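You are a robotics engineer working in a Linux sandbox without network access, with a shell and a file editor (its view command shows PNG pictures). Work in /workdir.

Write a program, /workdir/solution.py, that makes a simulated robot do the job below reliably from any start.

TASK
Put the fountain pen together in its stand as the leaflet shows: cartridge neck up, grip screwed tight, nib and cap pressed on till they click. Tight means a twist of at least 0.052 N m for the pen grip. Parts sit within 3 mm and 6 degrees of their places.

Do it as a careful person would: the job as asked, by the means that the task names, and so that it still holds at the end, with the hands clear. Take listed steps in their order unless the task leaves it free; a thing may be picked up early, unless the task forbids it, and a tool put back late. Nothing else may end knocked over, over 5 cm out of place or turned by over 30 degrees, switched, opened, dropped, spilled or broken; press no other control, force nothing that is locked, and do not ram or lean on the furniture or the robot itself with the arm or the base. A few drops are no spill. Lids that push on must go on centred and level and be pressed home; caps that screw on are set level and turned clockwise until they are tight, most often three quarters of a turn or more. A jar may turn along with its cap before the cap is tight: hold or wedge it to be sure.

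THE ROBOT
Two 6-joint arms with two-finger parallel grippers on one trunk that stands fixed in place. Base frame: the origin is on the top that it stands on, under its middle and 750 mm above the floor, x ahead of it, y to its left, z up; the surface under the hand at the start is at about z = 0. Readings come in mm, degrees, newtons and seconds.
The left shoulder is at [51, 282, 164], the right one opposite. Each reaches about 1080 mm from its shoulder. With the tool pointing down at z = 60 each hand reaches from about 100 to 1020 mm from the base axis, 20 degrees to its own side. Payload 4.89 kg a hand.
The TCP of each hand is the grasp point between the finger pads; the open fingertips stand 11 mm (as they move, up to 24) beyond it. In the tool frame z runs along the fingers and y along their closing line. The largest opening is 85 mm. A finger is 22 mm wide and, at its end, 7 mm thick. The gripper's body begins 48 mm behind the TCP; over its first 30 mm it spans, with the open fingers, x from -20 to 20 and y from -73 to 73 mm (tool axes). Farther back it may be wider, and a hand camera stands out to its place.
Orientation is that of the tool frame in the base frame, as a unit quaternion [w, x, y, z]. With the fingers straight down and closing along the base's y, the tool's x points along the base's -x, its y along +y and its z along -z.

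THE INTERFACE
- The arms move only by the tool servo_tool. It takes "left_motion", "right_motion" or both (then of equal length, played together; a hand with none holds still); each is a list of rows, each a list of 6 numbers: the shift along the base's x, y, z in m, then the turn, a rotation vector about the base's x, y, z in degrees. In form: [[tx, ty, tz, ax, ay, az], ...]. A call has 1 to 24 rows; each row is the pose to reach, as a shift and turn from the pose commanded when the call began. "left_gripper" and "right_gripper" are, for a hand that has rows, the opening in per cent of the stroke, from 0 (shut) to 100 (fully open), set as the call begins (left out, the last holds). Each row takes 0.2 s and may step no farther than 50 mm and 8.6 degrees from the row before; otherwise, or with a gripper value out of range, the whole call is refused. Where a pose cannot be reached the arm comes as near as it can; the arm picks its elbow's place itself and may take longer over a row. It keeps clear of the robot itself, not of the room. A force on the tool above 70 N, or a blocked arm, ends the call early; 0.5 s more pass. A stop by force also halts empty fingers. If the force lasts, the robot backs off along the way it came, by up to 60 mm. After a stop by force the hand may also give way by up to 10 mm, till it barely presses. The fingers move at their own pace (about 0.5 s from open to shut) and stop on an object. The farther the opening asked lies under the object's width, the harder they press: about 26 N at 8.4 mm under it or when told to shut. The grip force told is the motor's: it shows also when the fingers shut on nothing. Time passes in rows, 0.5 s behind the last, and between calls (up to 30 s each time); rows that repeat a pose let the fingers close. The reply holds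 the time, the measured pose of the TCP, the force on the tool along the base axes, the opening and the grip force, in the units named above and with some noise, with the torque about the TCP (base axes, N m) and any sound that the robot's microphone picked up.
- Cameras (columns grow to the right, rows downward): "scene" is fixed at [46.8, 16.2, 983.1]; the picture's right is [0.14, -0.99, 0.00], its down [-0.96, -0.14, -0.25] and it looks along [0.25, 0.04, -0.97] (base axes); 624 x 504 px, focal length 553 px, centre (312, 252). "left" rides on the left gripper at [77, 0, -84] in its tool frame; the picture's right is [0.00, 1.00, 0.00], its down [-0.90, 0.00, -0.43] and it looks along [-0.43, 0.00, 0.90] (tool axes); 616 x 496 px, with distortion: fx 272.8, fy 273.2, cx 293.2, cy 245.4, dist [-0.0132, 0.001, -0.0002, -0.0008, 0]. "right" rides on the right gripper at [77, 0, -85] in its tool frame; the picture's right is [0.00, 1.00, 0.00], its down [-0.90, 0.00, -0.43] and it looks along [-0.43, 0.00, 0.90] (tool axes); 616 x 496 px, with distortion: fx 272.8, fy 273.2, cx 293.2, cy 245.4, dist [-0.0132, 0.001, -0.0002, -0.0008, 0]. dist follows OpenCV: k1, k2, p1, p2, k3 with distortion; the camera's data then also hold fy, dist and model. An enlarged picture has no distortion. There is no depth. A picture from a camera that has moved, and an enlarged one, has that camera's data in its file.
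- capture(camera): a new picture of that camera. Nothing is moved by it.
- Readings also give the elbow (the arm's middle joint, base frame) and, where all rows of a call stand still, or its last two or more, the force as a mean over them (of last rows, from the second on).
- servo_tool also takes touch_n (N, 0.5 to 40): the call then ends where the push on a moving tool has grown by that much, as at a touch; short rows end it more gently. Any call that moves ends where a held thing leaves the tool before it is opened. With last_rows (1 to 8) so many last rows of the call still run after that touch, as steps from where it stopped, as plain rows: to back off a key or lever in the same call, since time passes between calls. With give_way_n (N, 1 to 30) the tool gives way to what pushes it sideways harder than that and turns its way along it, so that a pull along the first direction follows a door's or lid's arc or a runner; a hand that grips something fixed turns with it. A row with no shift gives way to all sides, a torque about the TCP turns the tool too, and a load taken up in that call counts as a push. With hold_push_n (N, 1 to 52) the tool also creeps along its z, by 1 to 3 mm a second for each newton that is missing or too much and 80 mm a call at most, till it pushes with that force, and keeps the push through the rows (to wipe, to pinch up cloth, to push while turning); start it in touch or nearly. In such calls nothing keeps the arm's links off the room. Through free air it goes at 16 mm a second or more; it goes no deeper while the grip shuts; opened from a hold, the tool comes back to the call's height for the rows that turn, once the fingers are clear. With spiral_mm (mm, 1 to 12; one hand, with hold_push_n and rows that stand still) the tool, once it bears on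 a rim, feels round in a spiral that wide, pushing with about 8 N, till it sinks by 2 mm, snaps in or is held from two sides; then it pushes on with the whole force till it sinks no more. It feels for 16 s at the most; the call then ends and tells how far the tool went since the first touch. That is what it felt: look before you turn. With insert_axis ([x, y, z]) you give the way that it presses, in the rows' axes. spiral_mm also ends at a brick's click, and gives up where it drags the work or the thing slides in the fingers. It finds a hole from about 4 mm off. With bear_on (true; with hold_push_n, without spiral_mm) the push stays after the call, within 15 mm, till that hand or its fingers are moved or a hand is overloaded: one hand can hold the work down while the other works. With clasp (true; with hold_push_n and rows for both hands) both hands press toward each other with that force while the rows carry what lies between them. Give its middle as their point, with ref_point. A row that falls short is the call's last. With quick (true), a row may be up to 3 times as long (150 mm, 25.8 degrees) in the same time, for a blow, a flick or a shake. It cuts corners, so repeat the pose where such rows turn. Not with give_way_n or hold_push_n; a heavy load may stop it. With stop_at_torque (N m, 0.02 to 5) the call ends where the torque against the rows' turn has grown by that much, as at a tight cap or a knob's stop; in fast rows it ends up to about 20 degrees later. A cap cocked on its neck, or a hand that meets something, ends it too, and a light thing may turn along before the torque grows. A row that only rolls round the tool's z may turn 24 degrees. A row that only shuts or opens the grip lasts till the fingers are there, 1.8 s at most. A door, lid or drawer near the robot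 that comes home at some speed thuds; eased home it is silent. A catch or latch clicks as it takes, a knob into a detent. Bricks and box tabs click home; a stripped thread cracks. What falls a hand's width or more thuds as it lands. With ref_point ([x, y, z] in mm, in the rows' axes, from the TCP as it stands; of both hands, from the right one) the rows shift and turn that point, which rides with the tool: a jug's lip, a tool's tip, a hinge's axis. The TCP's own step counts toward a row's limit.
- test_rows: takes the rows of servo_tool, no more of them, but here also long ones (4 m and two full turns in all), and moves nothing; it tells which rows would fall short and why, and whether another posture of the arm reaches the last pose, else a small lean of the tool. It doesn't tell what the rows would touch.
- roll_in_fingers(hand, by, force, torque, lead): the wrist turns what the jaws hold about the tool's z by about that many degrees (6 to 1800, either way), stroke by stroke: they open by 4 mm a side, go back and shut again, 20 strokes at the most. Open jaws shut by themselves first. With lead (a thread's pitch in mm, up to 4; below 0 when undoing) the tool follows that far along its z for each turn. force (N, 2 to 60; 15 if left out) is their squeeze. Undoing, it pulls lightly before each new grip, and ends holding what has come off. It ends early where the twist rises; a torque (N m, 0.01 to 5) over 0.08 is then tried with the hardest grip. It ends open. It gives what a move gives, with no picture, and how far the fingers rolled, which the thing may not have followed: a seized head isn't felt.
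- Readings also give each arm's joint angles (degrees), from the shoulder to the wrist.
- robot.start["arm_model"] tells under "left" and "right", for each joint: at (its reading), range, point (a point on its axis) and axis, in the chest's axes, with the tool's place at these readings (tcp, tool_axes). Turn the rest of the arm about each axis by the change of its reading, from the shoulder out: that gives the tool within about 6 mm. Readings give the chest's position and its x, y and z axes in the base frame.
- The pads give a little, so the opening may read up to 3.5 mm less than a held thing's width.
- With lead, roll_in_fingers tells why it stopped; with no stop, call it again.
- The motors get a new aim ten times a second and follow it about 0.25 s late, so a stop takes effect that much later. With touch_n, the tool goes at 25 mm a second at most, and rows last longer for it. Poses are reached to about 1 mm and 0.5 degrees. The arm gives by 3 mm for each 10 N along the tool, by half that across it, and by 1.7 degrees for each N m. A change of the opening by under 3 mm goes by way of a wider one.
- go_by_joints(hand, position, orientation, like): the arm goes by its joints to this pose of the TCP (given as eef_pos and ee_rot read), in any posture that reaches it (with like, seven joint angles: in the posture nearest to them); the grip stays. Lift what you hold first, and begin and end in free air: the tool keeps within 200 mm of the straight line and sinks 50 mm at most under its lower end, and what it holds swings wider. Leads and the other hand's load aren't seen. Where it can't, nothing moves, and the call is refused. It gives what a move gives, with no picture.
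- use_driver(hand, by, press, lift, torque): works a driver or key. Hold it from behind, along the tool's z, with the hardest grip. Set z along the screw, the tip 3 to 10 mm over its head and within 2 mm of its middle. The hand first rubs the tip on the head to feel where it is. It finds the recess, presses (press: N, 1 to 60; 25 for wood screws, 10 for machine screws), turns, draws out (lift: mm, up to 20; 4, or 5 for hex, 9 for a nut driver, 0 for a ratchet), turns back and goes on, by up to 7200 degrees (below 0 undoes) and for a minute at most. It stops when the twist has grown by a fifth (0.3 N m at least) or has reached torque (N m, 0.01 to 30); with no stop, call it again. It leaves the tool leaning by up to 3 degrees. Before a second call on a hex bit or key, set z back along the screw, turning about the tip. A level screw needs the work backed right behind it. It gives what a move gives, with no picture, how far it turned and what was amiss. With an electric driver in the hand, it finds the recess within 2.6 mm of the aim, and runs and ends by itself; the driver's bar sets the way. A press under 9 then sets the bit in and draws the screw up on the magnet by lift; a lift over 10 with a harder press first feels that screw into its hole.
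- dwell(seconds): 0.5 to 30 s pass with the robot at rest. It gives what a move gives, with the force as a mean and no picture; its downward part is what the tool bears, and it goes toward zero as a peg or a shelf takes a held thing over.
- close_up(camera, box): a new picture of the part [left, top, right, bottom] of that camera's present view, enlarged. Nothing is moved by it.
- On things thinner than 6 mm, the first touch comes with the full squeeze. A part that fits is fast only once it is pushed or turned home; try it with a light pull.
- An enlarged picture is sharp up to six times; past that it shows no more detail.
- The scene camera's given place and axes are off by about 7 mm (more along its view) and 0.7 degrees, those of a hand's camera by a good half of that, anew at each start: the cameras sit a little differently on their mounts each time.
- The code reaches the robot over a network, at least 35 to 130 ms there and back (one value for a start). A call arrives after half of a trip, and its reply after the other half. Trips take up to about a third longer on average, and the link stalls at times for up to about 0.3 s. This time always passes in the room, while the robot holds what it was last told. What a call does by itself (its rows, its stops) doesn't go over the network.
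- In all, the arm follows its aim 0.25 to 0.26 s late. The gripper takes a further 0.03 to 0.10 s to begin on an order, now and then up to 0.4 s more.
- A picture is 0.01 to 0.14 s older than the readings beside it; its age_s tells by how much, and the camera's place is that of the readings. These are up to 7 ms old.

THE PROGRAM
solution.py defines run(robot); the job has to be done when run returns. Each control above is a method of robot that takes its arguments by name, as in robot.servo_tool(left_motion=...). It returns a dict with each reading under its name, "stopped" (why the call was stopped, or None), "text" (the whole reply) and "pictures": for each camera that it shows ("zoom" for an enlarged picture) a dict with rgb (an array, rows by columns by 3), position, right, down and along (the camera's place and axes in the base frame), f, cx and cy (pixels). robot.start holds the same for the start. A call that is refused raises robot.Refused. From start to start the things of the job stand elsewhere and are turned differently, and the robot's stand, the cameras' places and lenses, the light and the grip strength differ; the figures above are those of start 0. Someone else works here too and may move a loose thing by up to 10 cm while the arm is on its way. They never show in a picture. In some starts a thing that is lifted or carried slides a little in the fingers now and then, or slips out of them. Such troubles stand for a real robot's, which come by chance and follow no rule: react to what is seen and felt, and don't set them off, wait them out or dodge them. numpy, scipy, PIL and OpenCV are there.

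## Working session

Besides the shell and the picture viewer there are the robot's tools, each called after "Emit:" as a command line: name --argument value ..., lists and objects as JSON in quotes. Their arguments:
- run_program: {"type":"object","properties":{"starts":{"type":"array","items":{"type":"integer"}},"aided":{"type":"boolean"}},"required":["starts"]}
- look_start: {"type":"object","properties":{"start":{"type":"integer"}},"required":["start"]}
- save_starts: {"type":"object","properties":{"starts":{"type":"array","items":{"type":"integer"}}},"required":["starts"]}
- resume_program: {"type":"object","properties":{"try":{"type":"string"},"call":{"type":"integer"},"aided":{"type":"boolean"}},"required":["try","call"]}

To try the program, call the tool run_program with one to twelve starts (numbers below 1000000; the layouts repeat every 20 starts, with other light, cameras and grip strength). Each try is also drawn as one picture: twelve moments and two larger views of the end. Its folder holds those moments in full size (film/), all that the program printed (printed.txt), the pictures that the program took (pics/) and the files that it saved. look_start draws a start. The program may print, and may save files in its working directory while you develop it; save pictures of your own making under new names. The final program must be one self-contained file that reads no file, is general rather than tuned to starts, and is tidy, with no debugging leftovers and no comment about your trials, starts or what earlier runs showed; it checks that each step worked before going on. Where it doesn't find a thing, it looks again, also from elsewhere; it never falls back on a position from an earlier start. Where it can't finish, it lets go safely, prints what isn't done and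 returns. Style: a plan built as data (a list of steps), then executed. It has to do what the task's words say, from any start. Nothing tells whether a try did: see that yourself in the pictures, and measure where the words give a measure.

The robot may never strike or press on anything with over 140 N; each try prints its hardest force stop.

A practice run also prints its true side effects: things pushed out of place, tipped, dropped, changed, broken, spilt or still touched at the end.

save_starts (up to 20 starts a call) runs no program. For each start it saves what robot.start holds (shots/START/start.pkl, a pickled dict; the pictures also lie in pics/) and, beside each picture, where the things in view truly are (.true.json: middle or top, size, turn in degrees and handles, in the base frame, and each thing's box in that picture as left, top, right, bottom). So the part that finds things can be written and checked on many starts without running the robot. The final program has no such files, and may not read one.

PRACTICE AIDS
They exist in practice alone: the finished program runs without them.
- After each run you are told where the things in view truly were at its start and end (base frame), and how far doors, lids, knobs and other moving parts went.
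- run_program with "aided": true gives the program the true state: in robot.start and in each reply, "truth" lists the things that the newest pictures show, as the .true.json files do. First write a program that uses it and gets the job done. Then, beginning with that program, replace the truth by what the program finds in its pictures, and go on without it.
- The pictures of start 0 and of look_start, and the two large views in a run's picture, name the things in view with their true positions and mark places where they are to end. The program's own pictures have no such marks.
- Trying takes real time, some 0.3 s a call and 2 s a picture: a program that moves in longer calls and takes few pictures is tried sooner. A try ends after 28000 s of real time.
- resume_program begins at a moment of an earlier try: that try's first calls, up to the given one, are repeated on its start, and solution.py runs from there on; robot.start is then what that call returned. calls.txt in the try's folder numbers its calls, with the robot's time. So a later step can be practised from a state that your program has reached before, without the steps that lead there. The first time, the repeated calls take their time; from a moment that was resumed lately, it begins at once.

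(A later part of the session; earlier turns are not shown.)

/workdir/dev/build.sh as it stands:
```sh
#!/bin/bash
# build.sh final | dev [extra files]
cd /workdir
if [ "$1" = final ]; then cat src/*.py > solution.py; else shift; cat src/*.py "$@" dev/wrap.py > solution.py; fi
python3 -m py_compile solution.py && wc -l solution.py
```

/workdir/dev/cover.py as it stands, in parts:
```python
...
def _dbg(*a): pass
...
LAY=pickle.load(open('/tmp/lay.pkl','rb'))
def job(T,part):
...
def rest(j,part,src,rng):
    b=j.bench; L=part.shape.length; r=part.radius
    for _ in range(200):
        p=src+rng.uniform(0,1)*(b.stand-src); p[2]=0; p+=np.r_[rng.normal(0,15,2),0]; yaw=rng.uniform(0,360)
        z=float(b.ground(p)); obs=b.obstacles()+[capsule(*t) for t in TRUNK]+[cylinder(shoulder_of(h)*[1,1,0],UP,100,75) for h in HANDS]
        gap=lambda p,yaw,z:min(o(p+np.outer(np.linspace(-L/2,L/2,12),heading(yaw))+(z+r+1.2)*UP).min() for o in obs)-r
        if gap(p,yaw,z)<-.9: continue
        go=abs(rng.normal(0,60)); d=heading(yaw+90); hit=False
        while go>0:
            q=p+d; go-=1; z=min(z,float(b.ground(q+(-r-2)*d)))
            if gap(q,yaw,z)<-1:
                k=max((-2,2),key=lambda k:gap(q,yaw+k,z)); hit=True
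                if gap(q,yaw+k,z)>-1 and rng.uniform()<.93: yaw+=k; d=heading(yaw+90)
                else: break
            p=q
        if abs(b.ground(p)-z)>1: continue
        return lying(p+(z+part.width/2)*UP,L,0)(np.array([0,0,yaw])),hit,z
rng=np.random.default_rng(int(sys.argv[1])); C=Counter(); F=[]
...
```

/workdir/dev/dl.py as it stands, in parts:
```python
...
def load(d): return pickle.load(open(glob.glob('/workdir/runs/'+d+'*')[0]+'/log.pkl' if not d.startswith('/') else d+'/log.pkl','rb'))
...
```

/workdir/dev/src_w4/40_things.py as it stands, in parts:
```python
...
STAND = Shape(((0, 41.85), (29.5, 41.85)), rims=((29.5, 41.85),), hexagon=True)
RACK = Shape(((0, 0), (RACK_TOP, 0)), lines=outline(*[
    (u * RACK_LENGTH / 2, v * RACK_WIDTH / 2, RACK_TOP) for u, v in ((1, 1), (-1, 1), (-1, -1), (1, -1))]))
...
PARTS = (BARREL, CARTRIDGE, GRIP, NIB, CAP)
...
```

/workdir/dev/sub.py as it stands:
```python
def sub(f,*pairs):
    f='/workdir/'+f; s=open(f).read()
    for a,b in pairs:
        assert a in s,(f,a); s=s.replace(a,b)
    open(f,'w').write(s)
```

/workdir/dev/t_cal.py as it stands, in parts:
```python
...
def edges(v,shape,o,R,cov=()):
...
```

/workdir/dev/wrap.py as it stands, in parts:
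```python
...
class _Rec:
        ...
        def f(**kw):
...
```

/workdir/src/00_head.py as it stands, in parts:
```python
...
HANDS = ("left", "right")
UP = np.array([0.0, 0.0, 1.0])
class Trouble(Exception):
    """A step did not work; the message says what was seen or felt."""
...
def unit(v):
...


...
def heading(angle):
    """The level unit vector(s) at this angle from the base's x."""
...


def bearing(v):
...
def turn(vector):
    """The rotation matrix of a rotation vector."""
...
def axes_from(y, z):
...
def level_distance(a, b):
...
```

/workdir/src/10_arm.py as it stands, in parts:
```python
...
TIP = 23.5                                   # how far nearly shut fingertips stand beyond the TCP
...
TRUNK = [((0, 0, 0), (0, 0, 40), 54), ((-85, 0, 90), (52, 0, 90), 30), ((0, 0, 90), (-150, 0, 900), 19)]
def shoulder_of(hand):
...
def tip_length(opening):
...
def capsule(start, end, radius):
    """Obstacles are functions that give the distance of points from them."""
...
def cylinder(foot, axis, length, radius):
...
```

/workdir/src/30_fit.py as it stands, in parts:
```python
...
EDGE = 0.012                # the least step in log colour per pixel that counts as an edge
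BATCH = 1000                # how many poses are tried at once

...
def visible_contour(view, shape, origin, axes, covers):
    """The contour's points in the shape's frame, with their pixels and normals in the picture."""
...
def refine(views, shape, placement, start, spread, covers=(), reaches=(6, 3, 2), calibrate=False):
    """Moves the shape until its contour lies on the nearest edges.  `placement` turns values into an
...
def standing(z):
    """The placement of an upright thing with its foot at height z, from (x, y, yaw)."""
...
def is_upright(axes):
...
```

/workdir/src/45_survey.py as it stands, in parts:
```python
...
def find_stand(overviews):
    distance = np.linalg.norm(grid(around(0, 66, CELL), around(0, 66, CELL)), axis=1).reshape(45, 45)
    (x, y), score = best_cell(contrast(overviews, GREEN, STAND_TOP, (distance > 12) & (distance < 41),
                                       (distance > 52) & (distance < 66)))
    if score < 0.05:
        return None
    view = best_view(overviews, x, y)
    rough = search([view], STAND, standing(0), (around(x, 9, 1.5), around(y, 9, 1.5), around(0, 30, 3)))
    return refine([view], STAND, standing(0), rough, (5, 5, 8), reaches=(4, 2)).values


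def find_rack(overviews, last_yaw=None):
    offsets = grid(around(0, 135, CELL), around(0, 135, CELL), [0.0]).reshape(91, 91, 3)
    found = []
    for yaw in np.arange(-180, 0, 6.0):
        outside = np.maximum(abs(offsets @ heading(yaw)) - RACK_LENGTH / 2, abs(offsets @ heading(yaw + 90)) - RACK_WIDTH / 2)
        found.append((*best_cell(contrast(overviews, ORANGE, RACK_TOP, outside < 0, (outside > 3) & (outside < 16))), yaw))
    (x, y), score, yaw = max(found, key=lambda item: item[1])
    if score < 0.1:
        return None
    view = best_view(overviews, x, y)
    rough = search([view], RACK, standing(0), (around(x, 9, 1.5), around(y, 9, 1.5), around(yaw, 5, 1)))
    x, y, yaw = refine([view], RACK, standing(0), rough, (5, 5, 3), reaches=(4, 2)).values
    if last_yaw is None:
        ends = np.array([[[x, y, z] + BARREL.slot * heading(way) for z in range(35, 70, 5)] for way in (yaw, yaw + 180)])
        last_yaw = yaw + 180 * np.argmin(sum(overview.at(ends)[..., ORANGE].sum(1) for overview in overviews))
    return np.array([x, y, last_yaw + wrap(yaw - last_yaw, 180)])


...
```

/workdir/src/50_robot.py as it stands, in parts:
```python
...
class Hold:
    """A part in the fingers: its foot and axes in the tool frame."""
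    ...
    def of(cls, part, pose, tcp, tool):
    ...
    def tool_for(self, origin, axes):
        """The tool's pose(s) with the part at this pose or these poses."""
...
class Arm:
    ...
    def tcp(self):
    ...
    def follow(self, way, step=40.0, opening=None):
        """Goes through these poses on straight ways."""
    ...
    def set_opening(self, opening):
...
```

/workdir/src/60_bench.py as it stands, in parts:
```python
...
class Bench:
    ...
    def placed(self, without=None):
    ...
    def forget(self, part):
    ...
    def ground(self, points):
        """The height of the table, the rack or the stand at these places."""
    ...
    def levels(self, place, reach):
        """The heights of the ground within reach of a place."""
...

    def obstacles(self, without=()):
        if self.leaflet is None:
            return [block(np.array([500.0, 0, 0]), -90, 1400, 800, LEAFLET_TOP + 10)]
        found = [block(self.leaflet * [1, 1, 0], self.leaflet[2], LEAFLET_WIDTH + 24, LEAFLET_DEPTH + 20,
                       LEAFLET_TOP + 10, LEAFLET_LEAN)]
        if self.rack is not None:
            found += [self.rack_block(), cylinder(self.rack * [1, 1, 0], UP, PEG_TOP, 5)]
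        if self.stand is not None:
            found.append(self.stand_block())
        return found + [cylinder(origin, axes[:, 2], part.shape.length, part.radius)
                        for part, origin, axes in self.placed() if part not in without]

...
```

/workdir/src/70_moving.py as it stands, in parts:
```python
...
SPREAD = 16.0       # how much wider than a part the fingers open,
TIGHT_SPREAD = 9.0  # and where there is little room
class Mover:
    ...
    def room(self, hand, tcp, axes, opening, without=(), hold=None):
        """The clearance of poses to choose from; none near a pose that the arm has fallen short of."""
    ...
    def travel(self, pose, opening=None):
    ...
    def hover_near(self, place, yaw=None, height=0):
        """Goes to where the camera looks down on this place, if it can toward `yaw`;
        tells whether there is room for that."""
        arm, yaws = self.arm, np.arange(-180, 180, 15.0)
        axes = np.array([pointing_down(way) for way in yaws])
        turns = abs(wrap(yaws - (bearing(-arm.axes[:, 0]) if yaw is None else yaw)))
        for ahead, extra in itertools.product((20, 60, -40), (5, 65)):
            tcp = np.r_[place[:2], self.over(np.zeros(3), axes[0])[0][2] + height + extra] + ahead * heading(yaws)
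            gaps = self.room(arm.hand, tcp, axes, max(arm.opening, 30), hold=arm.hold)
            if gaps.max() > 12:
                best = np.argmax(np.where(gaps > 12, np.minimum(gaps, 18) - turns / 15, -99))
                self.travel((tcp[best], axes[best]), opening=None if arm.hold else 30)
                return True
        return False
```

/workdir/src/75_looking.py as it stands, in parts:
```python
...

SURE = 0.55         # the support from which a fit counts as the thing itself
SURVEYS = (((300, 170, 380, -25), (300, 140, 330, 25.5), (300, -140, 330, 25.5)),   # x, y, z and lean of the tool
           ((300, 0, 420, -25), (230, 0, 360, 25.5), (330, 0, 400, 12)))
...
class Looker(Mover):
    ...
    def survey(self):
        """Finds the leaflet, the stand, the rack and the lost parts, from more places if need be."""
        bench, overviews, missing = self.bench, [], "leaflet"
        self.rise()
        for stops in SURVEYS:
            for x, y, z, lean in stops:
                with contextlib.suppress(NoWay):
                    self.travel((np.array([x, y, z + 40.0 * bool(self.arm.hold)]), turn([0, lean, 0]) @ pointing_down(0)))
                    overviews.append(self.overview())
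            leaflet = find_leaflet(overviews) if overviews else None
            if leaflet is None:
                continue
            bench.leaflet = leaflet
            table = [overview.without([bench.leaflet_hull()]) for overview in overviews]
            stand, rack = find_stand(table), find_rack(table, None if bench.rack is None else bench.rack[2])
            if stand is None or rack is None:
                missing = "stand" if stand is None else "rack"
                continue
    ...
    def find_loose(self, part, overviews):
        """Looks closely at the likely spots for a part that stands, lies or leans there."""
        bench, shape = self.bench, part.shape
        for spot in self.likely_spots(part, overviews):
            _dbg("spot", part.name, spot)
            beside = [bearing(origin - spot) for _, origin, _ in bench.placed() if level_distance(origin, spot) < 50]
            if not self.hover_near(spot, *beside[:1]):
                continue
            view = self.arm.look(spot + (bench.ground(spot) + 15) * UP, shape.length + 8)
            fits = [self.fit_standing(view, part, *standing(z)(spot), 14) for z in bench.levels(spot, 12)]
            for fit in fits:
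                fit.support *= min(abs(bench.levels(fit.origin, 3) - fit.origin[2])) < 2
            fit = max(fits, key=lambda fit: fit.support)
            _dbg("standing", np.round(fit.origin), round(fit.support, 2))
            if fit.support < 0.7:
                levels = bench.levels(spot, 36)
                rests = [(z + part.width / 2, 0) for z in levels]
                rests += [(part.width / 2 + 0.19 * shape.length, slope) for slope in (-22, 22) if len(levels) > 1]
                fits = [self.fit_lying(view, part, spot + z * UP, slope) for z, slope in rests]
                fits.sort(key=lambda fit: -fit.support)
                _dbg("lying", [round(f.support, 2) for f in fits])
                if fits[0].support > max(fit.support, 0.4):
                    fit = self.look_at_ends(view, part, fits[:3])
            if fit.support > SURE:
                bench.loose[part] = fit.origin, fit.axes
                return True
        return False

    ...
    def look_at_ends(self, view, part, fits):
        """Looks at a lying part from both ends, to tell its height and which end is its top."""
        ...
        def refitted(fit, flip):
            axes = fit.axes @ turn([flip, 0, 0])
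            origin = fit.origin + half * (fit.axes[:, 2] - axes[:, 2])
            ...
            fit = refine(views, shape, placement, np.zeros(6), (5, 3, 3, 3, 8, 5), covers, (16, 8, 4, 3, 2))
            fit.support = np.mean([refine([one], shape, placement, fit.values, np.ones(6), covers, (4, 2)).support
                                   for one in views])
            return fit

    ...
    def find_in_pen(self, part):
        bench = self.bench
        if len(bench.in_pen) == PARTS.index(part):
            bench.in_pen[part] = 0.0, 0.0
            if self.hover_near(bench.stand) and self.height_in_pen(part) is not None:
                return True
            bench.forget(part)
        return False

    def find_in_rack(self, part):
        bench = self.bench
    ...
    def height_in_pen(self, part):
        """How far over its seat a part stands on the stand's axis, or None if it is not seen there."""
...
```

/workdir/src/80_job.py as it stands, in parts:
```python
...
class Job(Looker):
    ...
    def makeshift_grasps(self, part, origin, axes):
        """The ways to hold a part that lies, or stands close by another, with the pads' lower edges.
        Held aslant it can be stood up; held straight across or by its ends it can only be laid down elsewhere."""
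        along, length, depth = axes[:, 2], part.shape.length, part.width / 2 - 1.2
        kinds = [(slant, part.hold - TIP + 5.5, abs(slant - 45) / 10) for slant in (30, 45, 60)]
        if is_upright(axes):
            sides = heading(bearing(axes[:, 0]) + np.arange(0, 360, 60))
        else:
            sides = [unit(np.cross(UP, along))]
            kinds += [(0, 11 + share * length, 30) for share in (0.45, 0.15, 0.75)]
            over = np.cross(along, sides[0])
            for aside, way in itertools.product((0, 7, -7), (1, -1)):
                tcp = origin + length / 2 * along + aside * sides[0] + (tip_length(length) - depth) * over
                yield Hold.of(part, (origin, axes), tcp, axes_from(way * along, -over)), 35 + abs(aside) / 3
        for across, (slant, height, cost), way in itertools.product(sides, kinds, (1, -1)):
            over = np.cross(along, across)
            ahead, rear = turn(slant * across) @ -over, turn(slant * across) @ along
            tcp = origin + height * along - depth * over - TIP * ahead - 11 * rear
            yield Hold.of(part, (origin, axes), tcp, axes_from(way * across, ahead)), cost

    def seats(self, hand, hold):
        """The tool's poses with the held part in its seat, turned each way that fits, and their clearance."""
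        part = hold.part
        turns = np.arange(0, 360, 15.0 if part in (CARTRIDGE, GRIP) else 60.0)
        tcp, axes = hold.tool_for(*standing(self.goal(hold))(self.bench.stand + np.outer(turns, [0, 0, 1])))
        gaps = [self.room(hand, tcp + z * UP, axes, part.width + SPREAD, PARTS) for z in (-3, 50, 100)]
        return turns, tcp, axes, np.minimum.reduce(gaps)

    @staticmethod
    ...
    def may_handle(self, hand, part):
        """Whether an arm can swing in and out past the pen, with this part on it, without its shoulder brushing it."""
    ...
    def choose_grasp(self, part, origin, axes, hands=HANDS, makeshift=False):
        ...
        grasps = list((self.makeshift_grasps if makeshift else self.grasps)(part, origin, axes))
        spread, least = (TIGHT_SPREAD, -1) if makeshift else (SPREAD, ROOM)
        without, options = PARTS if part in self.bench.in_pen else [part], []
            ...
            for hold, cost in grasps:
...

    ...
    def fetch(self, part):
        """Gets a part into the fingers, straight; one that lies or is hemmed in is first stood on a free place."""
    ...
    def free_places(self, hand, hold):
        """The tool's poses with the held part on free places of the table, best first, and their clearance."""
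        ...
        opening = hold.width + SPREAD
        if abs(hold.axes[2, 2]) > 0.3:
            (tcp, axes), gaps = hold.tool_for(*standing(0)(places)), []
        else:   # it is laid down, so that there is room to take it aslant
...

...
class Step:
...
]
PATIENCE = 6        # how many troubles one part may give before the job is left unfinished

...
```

View /workdir/pics/a.png

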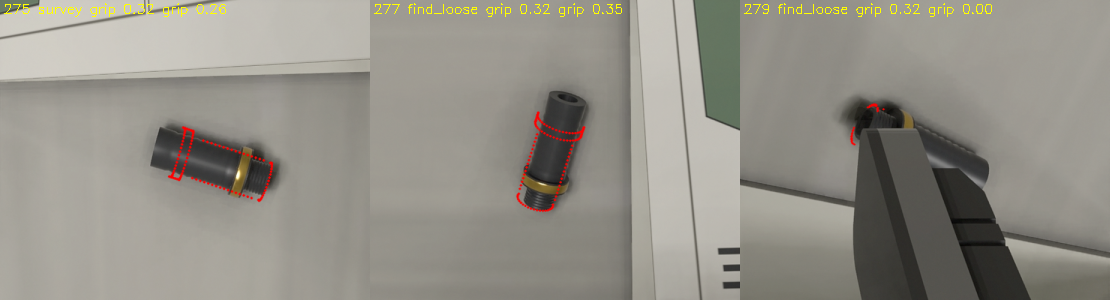

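```bash
cd /workdir; python3 - <<'EOF'
exec(open('/workdir/dev/sub.py').read())
sub('src/45_survey.py',
('''    return refine([view], STAND, standing(0), rough, (5, 5, 8), reaches=(4, 2)).values
''','''    fit = refine([view], STAND, standing(0), rough, (5, 5, 8), reaches=(4, 2))
    return fit.values if fit.support > SURE else None
'''),
('''    x, y, yaw = refine([view], RACK, standing(0), rough, (5, 5, 3), reaches=(4, 2)).values
    if last_yaw is None:
''','''    fit = refine([view], RACK, standing(0), rough, (5, 5, 3), reaches=(4, 2))
    if fit.support < SURE:
        return None
    x, y, yaw = fit.values
    if last_yaw is None:
'''))
sub('src/30_fit.py',
('''BATCH = 1000 ''','''SURE = 0.55                 # the support from which a fit counts as the thing itself
BATCH = 1000 '''))
sub('src/75_looking.py',
('''SURE = 0.55         # the support from which a fit counts as the thing itself
''',''),
('''            fit.support = np.mean([refine([one], shape, placement, fit.values, np.ones(6), covers, (4, 2)).support
                                   for one in views])
''','''            fit.support = np.average(
                [refine([one], shape, placement, fit.values, np.ones(6), covers, (4, 2)).support for one in views],
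                weights=[1 + len(visible_contour(one, shape, fit.origin, fit.axes, covers)[0]) for one in views])
'''),
('''            for fit in fits:
                fit.support *= min(abs(bench.levels(fit.origin, 3) - fit.origin[2])) < 2
''','''            for fit in fits:
                fit.support *= min(abs(bench.levels(fit.origin, 3) - fit.origin[2])) < 2 and bench.is_free(part, fit)
'''),
('''                fits.sort(key=lambda fit: -fit.support)
                _dbg("lying", [round(f.support, 2) for f in fits])
                if fits[0].support > max(fit.support, 0.4):
                    fit = self.look_at_ends(view, part, fits[:3])
            if fit.support > SURE:
''','''                fits = sorted((fit for fit in fits if bench.is_free(part, fit)), key=lambda fit: -fit.support)
                _dbg("lying", [round(f.support, 2) for f in fits])
                if fits and fits[0].support > max(fit.support, 0.4):
                    fit = self.look_at_ends(view, part, fits[:3])
            if fit.support > SURE and bench.is_free(part, fit):
'''),
('''            bench.in_pen[part] = 0.0, 0.0
            if self.hover_near(bench.stand) and self.height_in_pen(part) is not None:
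                return True
            bench.forget(part)
        return False
''','''            bench.in_pen[part] = 0.0, 0.0
            with contextlib.suppress(Trouble):
                if self.hover_near(bench.stand) and self.height_in_pen(part) is not None:
                    return True
            bench.forget(part)
        return False
'''))
sub('src/70_moving.py',
('''                self.travel((tcp[best], axes[best]), opening=None if arm.hold else 30)
                return True
''','''                with contextlib.suppress(NoWay):
                    self.travel((tcp[best], axes[best]), opening=None if arm.hold else 30)
                    return True
'''))
sub('src/60_bench.py',
('''    def obstacles(self, without=()):
''','''    def is_free(self, part, fit):
        """Whether no other part is known to be where this one seems to be."""
        axis = np.linspace(fit.origin, fit.origin + part.shape.length * fit.axes[:, 2], 16)[2:-2]
        return all(cylinder(origin, axes[:, 2], other.shape.length, other.width / 2)(axis).min() > 1
                   for other, origin, axes in self.placed(part))

    def obstacles(self, without=()):
'''))
EOF
cat > /tmp/t2.py <<'EOF'
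src=open('/workdir/dev/cover.py').read().split('rng=np.random')[0]; exec(src)
F=pickle.load(open('/tmp/F.pkl','rb'))
for n,name,pose in F:
    part=next(p for p in PARTS if p.name==name); j,_=job(LAY[n],part); b=j.bench; b.loose[part]=pose
    ax=pose[0]+np.outer(np.linspace(0,part.shape.length,12),pose[1][:,2])
    ob=b.obstacles([part]); names=['leaf','rack','peg','stand']+[p.name for p,_,_ in b.placed() if p is not part]
    D={k:o(ax).min()-part.width/2 for k,o in zip(names,ob)}; D['trunk']=capsule(*TRUNK[0])(ax).min()
    for h in HANDS: D[h]=level_distance(ax.mean(0),shoulder_of(h))-75
    best=max((j.room(h,hold.tool_for(*pose)[0]+np.outer([0,20,45,90],UP),np.array([hold.tool_for(*pose)[1]]*4),hold.width+9,[part]).min(),h,round(hold.width),round(hold.axes[2,2],1)) for h in HANDS if j.may_handle(h,part) for hold,c in j.makeshift_grasps(part,*pose))
    print(n,name[:4],np.round(ax.mean(0)).astype(int).tolist(),' '.join(f'{k}{v:.0f}' for k,v in sorted(D.items(),key=lambda kv:kv[1])[:3]),'| %.0f %s %d %.1f'%best)
EOF
python3 /tmp/t2.py
```

```text
15 grip [115, 82, 6] stand-21 barrel14 cartridge19 | -2 left 12 0.0
15 grip [186, 96, 6] stand-4 barrel30 leaf32 | -6 right 12 0.0
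15 nib [126, 116, 35] barrel-1 stand-0 cartridge4 | -2 right 40 0.0
15 cap [81, -106, 9] rack-20 peg24 trunk50 | -4 right 17 0.0
16 nib [185, -127, 5] rack-7 cap18 peg24 | -7 right 9 0.0
16 cap [100, -37, 9] rack-8 trunk52 peg76 | -3 right 61 0.0
17 barr [109, 8, 8] rack7 trunk27 stand29 | -6 right 15 0.0
17 cart [145, -80, 4] rack-8 cap19 peg24 | -7 right 7 0.0
17 cap [69, -104, 9] rack-10 peg17 trunk40 | -7 right 17 0.0
18 cart [133, -33, 4] rack8 cap29 peg34 | -6 right 72 0.0
3 cart [304, -69, 4] rack-12 cap25 peg31 | -3 right 7 -0.9
3 cap [323, 144, 39] stand-0 barrel1 cartridge6 | -2 right 17 0.0
3 cap [224, -14, 9] rack-20 peg68 stand133 | -2 right 17 0.0
10 nib [281, -187, 5] rack-6 cap39 peg44 | -8 right 40 0.0
11 cart [133, -104, 4] rack-13 cap37 peg43 | -7 right 7 0.0
11 cart [65, 83, 4] stand-25 barrel12 trunk36 | -17 left 7 -0.5
11 cart [89, 54, 4] stand-0 trunk17 barrel35 | -13 right 7 0.0
11 grip [177, -58, 6] rack-7 cap99 peg105 | -8 right 12 0.0
11 nib [134, -124, 5] rack-15 cap36 peg41 | -7 right 9 0.0
11 nib [138, -230, 5] rack-5 cap26 peg31 | -8 left 40 0.0
11 cap [113, 52, 9] stand2 barrel36 trunk40 | -7 right 61 0.0
11 cap [209, -137, 9] rack-20 peg44 leaf110 | -2 right 17 -0.9
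12 barr [215, 251, 8] stand-12 leaf44 left154 | -2 right 66 0.0
12 grip [156, -58, 6] rack1 cap43 peg49 | -3 right 37 0.0
12 nib [225, -187, 5] rack-5 cap34 peg40 | -8 right 40 0.0
12 nib [211, 193, 5] stand-3 barrel32 cartridge37 | -6 right 40 0.0
12 cap [160, -95, 9] rack-20 peg2 leaf97 | -2 right 17 0.0
4 nib [182, -157, 5] rack-16 cap11 peg17 | -7 right 9 0.0
8 barr [121, 194, 8] stand-19 rack15 grip99 | -4 right 15 0.0
8 grip [182, 54, 6] rack1 cap40 peg46 | -4 right 12 0.0
8 nib [165, 3, 5] rack-19 peg11 cap11 | -7 right 9 0.0
8 nib [101, -31, 25] rack0 trunk32 cap48 | -3 right 9 0.0
9 nib [203, -145, 5] rack-14 cap27 peg32 | -7 right 9 0.0
14 cart [216, -77, 4] rack-20 nib15 cap40 | -9 right 7 0.0
14 nib [167, 86, 5] rack-1 cap106 leaf107 | -4 right 40 0.0
19 barr [62, 11, 8] trunk8 stand36 rack47 | -18 right 15 -0.9
19 barr [99, -123, 8] rack-19 cap27 peg33 | -7 right 15 0.0
19 cart [103, -121, 4] rack-12 grip39 cap46 | -8 right 7 0.0
19 grip [140, -13, 6] stand1 barrel35 rack39 | -3 right 12 -0.7
19 nib [144, -5, 5] stand-1 barrel38 cartridge43 | -10 right 40 0.0
19 cap [180, -124, 9] rack-11 leaf48 peg51 | -4 left 17 -0.9
0 nib [226, -74, 5] rack-14 cap15 peg21 | -7 right 9 0.0
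1 barr [134, 41, 8] rack-20 stand20 trunk60 | -4 right 15 0.0
1 barr [108, 89, 8] stand-10 rack21 trunk86 | -2 right 15 0.0
1 cart [160, -31, 4] rack-14 cap39 peg45 | -3 left 7 -0.9
1 grip [240, 36, 6] leaf-1 rack72 stand101 | -1 right 37 0.0
1 cap [81, 3, 9] rack-11 trunk19 stand58 | -13 right 17 -0.5
1 cap [141, 153, 39] stand-0 barrel1 cartridge6 | -3 right 17 -0.5
2 nib [104, 46, 25] cap-1 rack0 peg5 | -10 right 9 -0.9
2 nib [79, 219, 5] stand-13 barrel23 cartridge28 | -3 right 9 0.0
2 cap [167, 92, 9] rack-11 peg57 stand66 | -3 right 17 -0.9
5 nib [166, 225, 5] stand-12 barrel24 cartridge29 | -9 right 9 0.0
5 nib [173, -49, 5] rack-1 cap31 peg37 | -6 right 40 0.0
6 cart [168, -7, 4] rack-16 cap29 peg35 | -6 right 7 0.0
6 grip [92, -4, 6] rack-6 trunk30 cap53 | -17 right 12 0.0
6 nib [115, 46, 5] rack-1 trunk56 stand102 | -6 left 40 0.0
7 nib [141, 128, 5] stand-8 barrel27 cartridge32 | -10 right 9 0.0
```

```bash
cd /workdir; python3 - <<'EOF'
exec(open('/workdir/dev/sub.py').read())
sub('dev/cover.py',("        if abs(b.ground(p)-z)>1: continue\n","        if abs(b.ground(p)-z)>1 or gap(p,yaw,z)<-1.1: continue\n"))
sub('src/80_job.py',
('''            over = np.cross(along, sides[0])
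            for aside, way in itertools.product((0, 7, -7), (1, -1)):
                tcp = origin + length / 2 * along + aside * sides[0] + (tip_length(length) - depth) * over
                yield Hold.of(part, (origin, axes), tcp, axes_from(way * along, -over)), 35 + abs(aside) / 3
''','''            over = np.cross(along, sides[0])
            for at_foot, at_top, way in itertools.product((0, 8, -8), (0, 8, -8), (1, -1)):     # off the pads' middles
                span = length * along + (at_top - at_foot) * sides[0]
                tcp = origin + at_foot * sides[0] + span / 2 + (tip_length(length) - depth) * over
                cost = 35 + (abs(at_foot) + abs(at_top) + abs(at_top - at_foot)) / 6
                yield Hold.of(part, (origin, axes), tcp, axes_from(way * unit(span), -over)), cost
'''))
EOF
python3 dev/cover.py 1; python3 /tmp/t2.py
```

```text
[((False, 0.0, 'across'), 24), ((False, 0.0, 'ends'), 13), ((False, 0.0, 'none'), 9), ((False, 0.0, 'slant'), 116), ((False, 20.0, 'across'), 19), ((False, 20.0, 'ends'), 3), ((False, 20.0, 'none'), 1), ((False, 20.0, 'slant'), 46), ((False, 30.0, 'across'), 1), ((False, 30.0, 'ends'), 1), ((False, 30.0, 'none'), 1), ((False, 30.0, 'slant'), 26), ((True, 0.0, 'across'), 24), ((True, 0.0, 'ends'), 36), ((True, 0.0, 'none'), 14), ((True, 0.0, 'slant'), 19), ((True, 20.0, 'across'), 18), ((True, 20.0, 'ends'), 4), ((True, 20.0, 'slant'), 10), ((True, 30.0, 'across'), 6), ((True, 30.0, 'ends'), 1), ((True, 30.0, 'none'), 4), ((True, 30.0, 'slant'), 4)]
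0.0725 Counter({'cap': 10, 'nib': 9, 'barrel': 5, 'grip': 3, 'cartridge': 2}) Counter({9: 4, 19: 4, 15: 3, 11: 3, 7: 3, 13: 2, 1: 2, 2: 2, 5: 2, 17: 1, 8: 1, 14: 1, 0: 1})
13 grip [76, -6, 6] trunk7 rack55 cap99 | -25 right 12 0.0
13 grip [78, -16, 6] trunk18 rack56 cap107 | -11 right 12 -0.9
15 nib [60, 19, 5] trunk4 rack20 stand65 | -12 right 9 -0.9
15 cap [117, 38, 9] rack1 stand22 trunk41 | -2 right 61 0.0
15 cap [123, 66, 9] stand1 rack14 barrel39 | -6 right 61 0.0
17 barr [73, 23, 8] rack11 trunk19 stand43 | -26 right 15 -0.9
11 barr [93, -9, 8] trunk8 rack40 stand47 | -3 right 15 0.0
11 grip [216, -179, 6] rack1 cap24 peg30 | -4 right 12 -0.9
11 cap [89, -11, 9] rack26 stand28 trunk28 | -12 right 17 0.0
8 nib [72, 204, 35] barrel-1 stand-0 cartridge4 | -1 right 9 0.0
9 barr [88, 28, 8] trunk8 rack34 stand110 | -2 right 15 0.0
9 nib [-12, 67, 5] trunk4 stand73 barrel125 | -2 left 40 0.0
9 cap [47, 55, 9] trunk17 stand62 rack88 | -2 right 17 -0.7
9 cap [86, -22, 9] trunk10 rack35 peg69 | -5 right 17 0.0
14 nib [160, 263, 35] barrel-0 stand-0 cartridge5 | -2 right 40 0.0
19 barr [68, 4, 8] trunk13 stand32 rack39 | -23 right 15 -0.9
19 nib [115, -19, 5] stand23 trunk42 rack43 | -9 right 9 0.0
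19 nib [140, 11, 35] stand-0 barrel21 grip25 | -2 right 40 0.0
19 cap [131, -6, 9] stand1 barrel35 cartridge41 | -12 right 61 0.0
0 cap [228, 173, 39] stand-0 barrel1 cartridge6 | -10 right 17 -0.7
1 nib [81, 65, 5] rack16 stand27 trunk45 | -8 right 40 0.0
1 cap [108, 86, 9] stand1 barrel36 rack40 | -2 right 61 0.0
2 nib [107, -10, 25] rack0 cap2 peg7 | -2 right 40 0.0
2 cap [116, 252, 39] stand-0 barrel2 cartridge7 | -2 right 17 -0.9
5 cart [200, -13, 4] rack-1 cap30 peg36 | -1 right 72 0.0
5 nib [185, -37, 5] rack-1 cap23 peg29 | -1 right 40 0.0
7 barr [76, 27, 8] trunk14 rack40 cap93 | -24 right 66 0.0
7 cart [79, 29, 4] trunk14 rack37 cap94 | -20 right 7 0.0
7 cap [98, -25, 9] rack39 trunk43 peg66 | -7 right 17 0.0
```

```bash
cd /workdir; python3 - <<'EOF'
exec(open('/workdir/dev/sub.py').read())
sub('src/80_job.py',
('''        """The ways to hold a part that lies, or stands close by another, with the pads' lower edges.
        Held aslant it can be stood up; held straight across or by its ends it can only be laid down elsewhere."""
        along, length, depth = axes[:, 2], part.shape.length, part.width / 2 - 1.2
        kinds = [(slant, part.hold - TIP + 5.5, abs(slant - 45) / 10) for slant in (30, 45, 60)]
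        if is_upright(axes):
            sides = heading(bearing(axes[:, 0]) + np.arange(0, 360, 60))
        else:
            sides = [unit(np.cross(UP, along))]
            kinds += [(0, 11 + share * length, 30) for share in (0.45, 0.15, 0.75)]
            over = np.cross(along, sides[0])
            for at_foot, at_top, way in itertools.product((0, 8, -8), (0, 8, -8), (1, -1)):     # off the pads' middles
                span = length * along + (at_top - at_foot) * sides[0]
                tcp = origin + at_foot * sides[0] + span / 2 + (tip_length(length) - depth) * over
                cost = 35 + (abs(at_foot) + abs(at_top) + abs(at_top - at_foot)) / 6
                yield Hold.of(part, (origin, axes), tcp, axes_from(way * unit(span), -over)), cost
        for across, (slant, height, cost), way in itertools.product(sides, kinds, (1, -1)):
            over = np.cross(along, across)
            ahead, rear = turn(slant * across) @ -over, turn(slant * across) @ along
            tcp = origin + height * along - depth * over - TIP * ahead - 11 * rear
            yield Hold.of(part, (origin, axes), tcp, axes_from(way * across, ahead)), cost
''','''        """The ways to hold a part that lies, or stands close by another, with the pads' lower edges.
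        Held aslant it can be stood up; held otherwise it can only be laid down elsewhere."""
        along, length = axes[:, 2], part.shape.length

        def pinch(point, closing, over, lean, tip, cost):
            """The two holds in which the pads' lowest edge or corner is under this point of the part's axis."""
            ahead = turn(lean * closing) @ -over
            rear = np.cross(closing, ahead) * np.sign(np.cross(closing, ahead) @ -over) * (lean != 0)
            tcp = point - (part.width / 2 - 1.2) * over - tip * ahead - 11 * rear
            return [(Hold.of(part, (origin, axes), tcp, axes_from(way * closing, ahead)), cost) for way in (1, -1)]

        upright = is_upright(axes)
        sides = heading(bearing(axes[:, 0]) + np.arange(0, 360, 60)) if upright else [unit(np.cross(UP, along))]
        for side, lean in itertools.product(sides, (30, 45, 60)):
            yield from pinch(origin + (part.hold - TIP + 5.5) * along, side, np.cross(along, side), lean, TIP,
                             abs(lean - 45) / 10)
        if upright:
            return
        side, over = sides[0], np.cross(along, sides[0])
        for share, lean in ((0.45, 0), (0.15, 0), (0.75, 0), (0.45, -35)):
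            yield from pinch(origin + share * length * along, side, over, lean, TIP, 30)
        by_ends = [(*offsets, 0) for offsets in itertools.product((0, 8, -8), repeat=2)] + [(0, 0, 35), (0, 0, -35)]
        for at_foot, at_top, lean in by_ends:
            span = length * along + (at_top - at_foot) * side
            yield from pinch(origin + at_foot * side + span / 2, unit(span), over, lean, tip_length(length),
                             35 + (abs(at_foot) + abs(at_top) + abs(at_top - at_foot) + abs(lean)) / 6)
'''),
("(TIGHT_SPREAD, -1) if makeshift","(TIGHT_SPREAD, -3.5) if makeshift"),
('''        if abs(hold.axes[2, 2]) > 0.3:
''','''        if hold.axes[2, 2] < -0.3:
'''))
EOF
grep -h "lying grasp" runs/029*/dbg.txt | tr -s ' '; grep -n "def free_places" -A16 src/80_job.py
```

```text
#249 t438 lying grasp right [195. 83. 26.] [-0. -0.08 -1. ] 0.08 12.0
#287 t521 lying grasp right [268. -42. 25.] [ 0.02 0.01 -1. ] -0.03 12.0
#303 t556 lying grasp right [230. -48. 27.] [-0.09 0.49 -0.87] -0.5 12.0
#538 t1281 lying grasp left [103. -96. 48.] [ 0.61 0.37 -0.7 ] 0.71 9.1
#574 t1392 lying grasp left [117. -22. 46.] [-0.06 0.51 -0.86] -0.51 9.1
#624 t1520 lying grasp right [ 223. -125. 26.] [ 0.22 -0.47 -0.86] -0.52 9.1
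#730 t1792 lying grasp right [119. -61. 45.] [ 0. 0. -1.] -0.0 17.3
#745 t1832 lying grasp right [269. -90. 24.] [-0.67 0.24 -0.71] 0.71 17.3
#213 t393 lying grasp left [ 173. -199. 53.] [ 0. 0.71 -0.71] 0.71 12.0
#474 t1500 lying grasp left [ 154. -193. 53.] [ 0.6 0.34 -0.72] 0.69 12.0
#198 t371 lying grasp right [118. 176. 25.] [ 0.5 -0.54 -0.67] 0.74 12.0
#385 t737 lying grasp left [247. -49. 24.] [ 0. 0. -1.] -0.0 9.1
#403 t779 lying grasp left [231. -23. 25.] [-0.12 0.69 -0.71] 0.7 9.1
#445 t880 lying grasp left [265. -18. 25.] [ 0.01 0.01 -1. ] -0.01 9.1
#460 t918 lying grasp left [230. -23. 26.] [-0.12 0.7 -0.71] 0.71 9.1
#132 t252 lying grasp right [ 75. 114. 24.] [ 0.01 0.02 -1. ] 0.02 7.2
#151 t298 lying grasp right [225. -27. 26.] [ 0.09 0.49 -0.87] -0.5 7.2
#255 t489 lying grasp right [123. 166. 26.] [-0.02 0.05 -1. ] -0.05 12.0
#272 t527 lying grasp right [230. -10. 26.] [ 0.09 0.5 -0.86] -0.5 12.0
#454 t856 lying grasp right [125. 117. 47.] [-0.48 0.1 -0.87] -0.49 9.1
#627 t1320 lying grasp right [ 64. 141. 26.] [-0. 0. -1.] -0.0 17.3
#643 t1362 lying grasp right [228. -18. 26.] [ 0.09 0.5 -0.86] -0.5 17.3
#334 t598 lying grasp right [117. 8. 34.] [-0.24 -0.44 -0.87] 0.5 9.1
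178:    def free_places(self, hand, hold):
179-        """The tool's poses with the held part on free places of the table, best first, and their clearance."""
180-        spots = grid(np.arange(130, 400, 25.0), np.arange(-250, 251, 25.0), [0.0])
181-        free = np.minimum.reduce([obstacle(spots + 15 * UP) for obstacle in self.bench.obstacles()])
182-        spots = spots[np.argsort(np.linalg.norm(spots - [240, 0, 0], axis=1) / 10 - np.minimum(free, 60))[:20]]
183-        places = np.array([[x, y, yaw] for x, y, _ in spots for yaw in range(0, 360, 20)])
184-        opening = hold.width + SPREAD
185-        if hold.axes[2, 2] < -0.3:
186-            (tcp, axes), gaps = hold.tool_for(*standing(0)(places)), []
187-        else:   # it is laid down, so that there is room to take it aslant
188-            tcp, axes = standing(tip_length(hold.width) + 1)(places)
189-            axes = axes @ turn([0, 180, 0])
190-            gaps = [self.room(hand, tcp + 5 * UP, axes @ turn(40 * np.cross(hold.axes[:, 2], UP)), opening) - 3]
191-        return tcp, axes, np.minimum.reduce(gaps + [self.room(hand, tcp + z * UP, axes, opening) for z in (0, 45, 110)])
192-
193-    def set_down(self):
194-        """Puts the held part on a free place of the table."""
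```

```bash
cd /workdir; python3 - <<'EOF'
exec(open('/workdir/dev/sub.py').read())
sub('src/80_job.py',
('''        places = np.array([[x, y, yaw] for x, y, _ in spots for yaw in range(0, 360, 20)])
        opening = hold.width + SPREAD
        if hold.axes[2, 2] < -0.3:
            (tcp, axes), gaps = hold.tool_for(*standing(0)(places)), []
        else:   # it is laid down, so that there is room to take it aslant
            tcp, axes = standing(tip_length(hold.width) + 1)(places)
            axes = axes @ turn([0, 180, 0])
            gaps = [self.room(hand, tcp + 5 * UP, axes @ turn(40 * np.cross(hold.axes[:, 2], UP)), opening) - 3]
        return tcp, axes, np.minimum.reduce(gaps + [self.room(hand, tcp + z * UP, axes, opening) for z in (0, 45, 110)])
''','''        feet, frames = standing(0)(np.array([[x, y, yaw] for x, y, _ in spots for yaw in range(0, 360, 20)]))
        part, gaps = hold.part, []
        if hold.axes[2, 2] > -0.3:      # it is laid down, where there is room to take it aslant
            frames = frames @ axes_from(UP, heading(0.0)) @ axes_from(-unit(hold.axes[2] * [1, 1, 0]), UP).T
            feet = feet + part.width / 2 * UP - part.shape.length / 2 * frames[..., 2]
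            aslant = sorted(self.makeshift_grasps(part, feet[0], frames[0]), key=lambda grasp: grasp[1])[:2]
            gaps.append(np.maximum(*(self.room(hand, *later.tool_for(feet, frames), part.width + SPREAD)
                                     for later, _ in aslant)))
        tcp, axes = hold.tool_for(feet, frames)
        gaps += [self.room(hand, tcp + z * UP, axes, hold.width + SPREAD) for z in (0, 45, 110)]
        return tcp, axes, np.minimum.reduce(gaps)
'''),
('PATIENCE = 6 ','PATIENCE = 8 '))
EOF
python3 dev/cover.py 1
cat > dev/x8.py <<'EOF'
# lays each part down on the table first, and has it picked up by its ends (kinds in turn)
_laid=set(); _pi=Job.put_in; _mg=Job.makeshift_grasps; _force=[None]
def _put_in(s,part):
    if part not in _laid and part not in s.bench.in_pen:
        _laid.add(part); s.fetch(part); arm=s.arm
        S=s.link.robot.start; rng=np.random.default_rng(int(abs(S['left_eef_pos'][0]*10+S['right_eef_pos'][1]*100))+PARTS.index(part))
        tcp,axes,gaps=s.free_places(arm.hand,arm.hold); ok=np.flatnonzero(gaps>10); k=ok[len(ok)//10]
        s.travel(s.over(tcp[k],axes[k])); 
        lean=turn(25*heading(rng.uniform(0,360)))@axes[k]; foot=arm.hold.pose(tcp[k],axes[k])[0]+6*UP
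        arm.follow([(foot-lean@arm.hold.foot,lean)],step=15); _dbg('LAY',part.name,np.round(arm.foot)); arm.hold=None; arm.set_opening(60)
        _force[0]=int(rng.integers(0,7)); raise Trouble('(laid)')
    return _pi(s,part)
def _grasps(s,part,origin,axes):
    G=list(_mg(s,part,origin,axes)); st=[x.name for x in _tb.extract_stack()]
    if _force[0] is not None and 'free_places' not in st and not is_upright(axes):
        k=[14,16,20,22,32,34,12][_force[0]]; _force[0]=None; _dbg('FORCED',k)
        G=[(h,c-60*(i in(k,k+1))) for i,(h,c) in enumerate(G)]
    return G
Job.makeshift_grasps=_grasps
PLAN=[Step(s.what,_put_in if s.action is _pi else s.action,s.parts) for s in PLAN]
EOF
dev/build.sh dev dev/x8.py
```

```text
[((False, 0.0, 'across'), 16), ((False, 0.0, 'ends'), 16), ((False, 0.0, 'none'), 3), ((False, 0.0, 'slant'), 127), ((False, 20.0, 'across'), 9), ((False, 20.0, 'ends'), 3), ((False, 20.0, 'slant'), 57), ((False, 30.0, 'across'), 1), ((False, 30.0, 'ends'), 2), ((False, 30.0, 'slant'), 26), ((True, 0.0, 'across'), 21), ((True, 0.0, 'ends'), 39), ((True, 0.0, 'none'), 5), ((True, 0.0, 'slant'), 28), ((True, 20.0, 'across'), 13), ((True, 20.0, 'ends'), 4), ((True, 20.0, 'slant'), 15), ((True, 30.0, 'across'), 7), ((True, 30.0, 'ends'), 2), ((True, 30.0, 'slant'), 6)]
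0.02 Counter({'grip': 2, 'nib': 2, 'cap': 2, 'barrel': 2}) Counter({15: 2, 19: 2, 13: 1, 17: 1, 11: 1, 1: 1})
1930 solution.py
```

Emit:
run_program --starts '[3,10,18,0]' --aided true

```text
start 3: the program ran to its end; ended at 2343 s after 908 calls; force stops 0; side effects: none; picture: runs/030_start3/film.png
truly, at the start (base frame, mm): pen stand middle [333.0, 172.0, 15.0], turned 126.0 degrees; pen barrel middle [262.0, 1.0, 38.0], turned -85.0 degrees; ink cartridge middle [274.0, -133.0, 41.0], turned -85.0 degrees; pen grip middle [226.0, -85.0, 19.0], turned 126.0 degrees; pen nib middle [278.0, -178.0, 28.0], turned -85.0 degrees; pen cap middle [269.0, -89.0, 51.0], turned -85.0 degrees; fountain pen leaflet middle [550.0, 252.0, 133.0], turned -88.0 degrees; pen parts rack middle [270.0, -88.0, 17.0], turned -85.0 degrees
truly, at the end (base frame, mm): pen stand middle [333.0, 172.0, 15.0], turned 125.0 degrees; pen barrel middle [333.0, 172.0, 38.0], turned -55.0 degrees; pen grip middle [333.0, 172.0, 83.0], turned -31.0 degrees; pen cap middle [332.0, 171.0, 106.0], turned -54.0 degrees
Trying to stand the barrel in the stand: the barrel has slipped out of the fingers.
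Trying to stand the barrel in the stand: the barrel has slipped out of the fingers.
Trying to stand the barrel in the stand: the fingers met something on their way down.
Trying to stand the barrel in the stand: the fingers met something on their way down.
Trying to stand the barrel in the stand: the fingers met something on their way down.
Trying to put the cartridge into the barrel, neck up: (laid).
Trying to put the cartridge into the barrel, neck up: the cartridge has slipped out of the fingers.
Trying to set the grip on the barrel: (laid).
Trying to set the nib into the grip: (laid).
Trying to set the nib into the grip: the nib has slipped out of the fingers.
Trying to set the cap over the nib: (laid).
The pen is put together.

start 10: the program ran to its end; ended at 1637 s after 731 calls; force stops 0; side effects: none; picture: runs/030_start10/film.png
truly, at the start (base frame, mm): pen stand middle [176.0, 194.0, 15.0], turned -153.0 degrees; pen barrel middle [237.0, -49.0, 38.0], turned -87.0 degrees; ink cartridge middle [245.0, -184.0, 41.0], turned -87.0 degrees; pen grip middle [315.0, -95.0, 19.0], turned 41.0 degrees; pen cap middle [241.0, -139.0, 51.0], turned -87.0 degrees; fountain pen leaflet middle [464.0, 227.0, 133.0], turned -84.0 degrees; pen parts rack middle [242.0, -139.0, 17.0], turned -87.0 degrees
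truly, at the end (base frame, mm): pen stand middle [176.0, 195.0, 15.0], turned -154.0 degrees; pen barrel middle [176.0, 195.0, 38.0], turned -33.0 degrees; pen grip middle [176.0, 195.0, 83.0], turned 134.0 degrees; pen cap middle [176.0, 194.0, 106.0], turned -32.0 degrees
Trying to stand the barrel in the stand: (laid).
Trying to stand the barrel in the stand: the fingers shut to 0.3 mm, which is not the barrel's width.
Trying to put the cartridge into the barrel, neck up: (laid).
Trying to set the grip on the barrel: (laid).
Trying to set the nib into the grip: (laid).
Trying to set the cap over the nib: (laid).
The pen is put together.

start 18: the program ran to its end; ended at 1501 s after 696 calls; force stops 0; side effects: none; picture: runs/030_start18/film.png
truly, at the start (base frame, mm): pen stand middle [131.0, 249.0, 15.0], turned 10.0 degrees; pen barrel middle [176.0, 63.0, 38.0], turned -90.0 degrees; pen grip middle [236.0, -31.0, 19.0], turned -15.0 degrees; pen cap middle [175.0, -27.0, 51.0], turned -90.0 degrees; fountain pen leaflet middle [421.0, 267.0, 133.0], turned -79.0 degrees; pen parts rack middle [176.0, -27.0, 17.0], turned -90.0 degrees
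truly, at the end (base frame, mm): pen stand middle [131.0, 251.0, 15.0], turned 8.0 degrees; pen barrel middle [131.0, 251.0, 38.0], turned 69.0 degrees; pen grip middle [131.0, 251.0, 83.0], turned 168.0 degrees; pen cap middle [131.0, 250.0, 106.0], turned 9.0 degrees
Trying to stand the barrel in the stand: (laid).
Trying to put the cartridge into the barrel, neck up: (laid).
Trying to set the grip on the barrel: (laid).
Trying to set the nib into the grip: (laid).
Trying to set the cap over the nib: (laid).
The pen is put together.

start 0: the program ran to its end; ended at 1951 s after 826 calls; force stops 0; side effects: none; picture: runs/030_start0/film.png
truly, at the start (base frame, mm): pen stand middle [245.0, 182.0, 15.0], turned -38.0 degrees; pen barrel middle [264.0, 8.0, 38.0], turned -92.0 degrees; ink cartridge middle [260.0, -127.0, 41.0], turned -92.0 degrees; pen grip middle [337.0, 194.0, 19.0], turned -5.0 degrees; pen nib middle [258.0, -172.0, 28.0], turned -92.0 degrees; pen cap middle [260.0, -82.0, 51.0], turned -92.0 degrees; fountain pen leaflet middle [500.0, 205.0, 133.0], turned -81.0 degrees; pen parts rack middle [261.0, -82.0, 17.0], turned -92.0 degrees
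truly, at the end (base frame, mm): pen stand middle [245.0, 182.0, 15.0], turned -39.0 degrees; pen barrel middle [245.0, 183.0, 38.0], turned -99.0 degrees; pen grip middle [245.0, 183.0, 83.0], turned -34.0 degrees; pen cap middle [245.0, 182.0, 106.0], turned -38.0 degrees
Trying to stand the barrel in the stand: (laid).
Trying to stand the barrel in the stand: the fingers met something on their way down.
Trying to stand the barrel in the stand: the fingers met something on their way down.
Trying to put the cartridge into the barrel, neck up: (laid).
Trying to put the cartridge into the barrel, neck up: the cartridge has slipped out of the fingers.
Trying to set the grip on the barrel: (laid).
Trying to set the grip on the barrel: the fingers shut to 0.0 mm, which is not the grip's width.
Trying to set the grip on the barrel: the grip has slipped out of the fingers.
Trying to set the nib into the grip: (laid).
Trying to set the cap over the nib: (laid).
The pen is put together.
```

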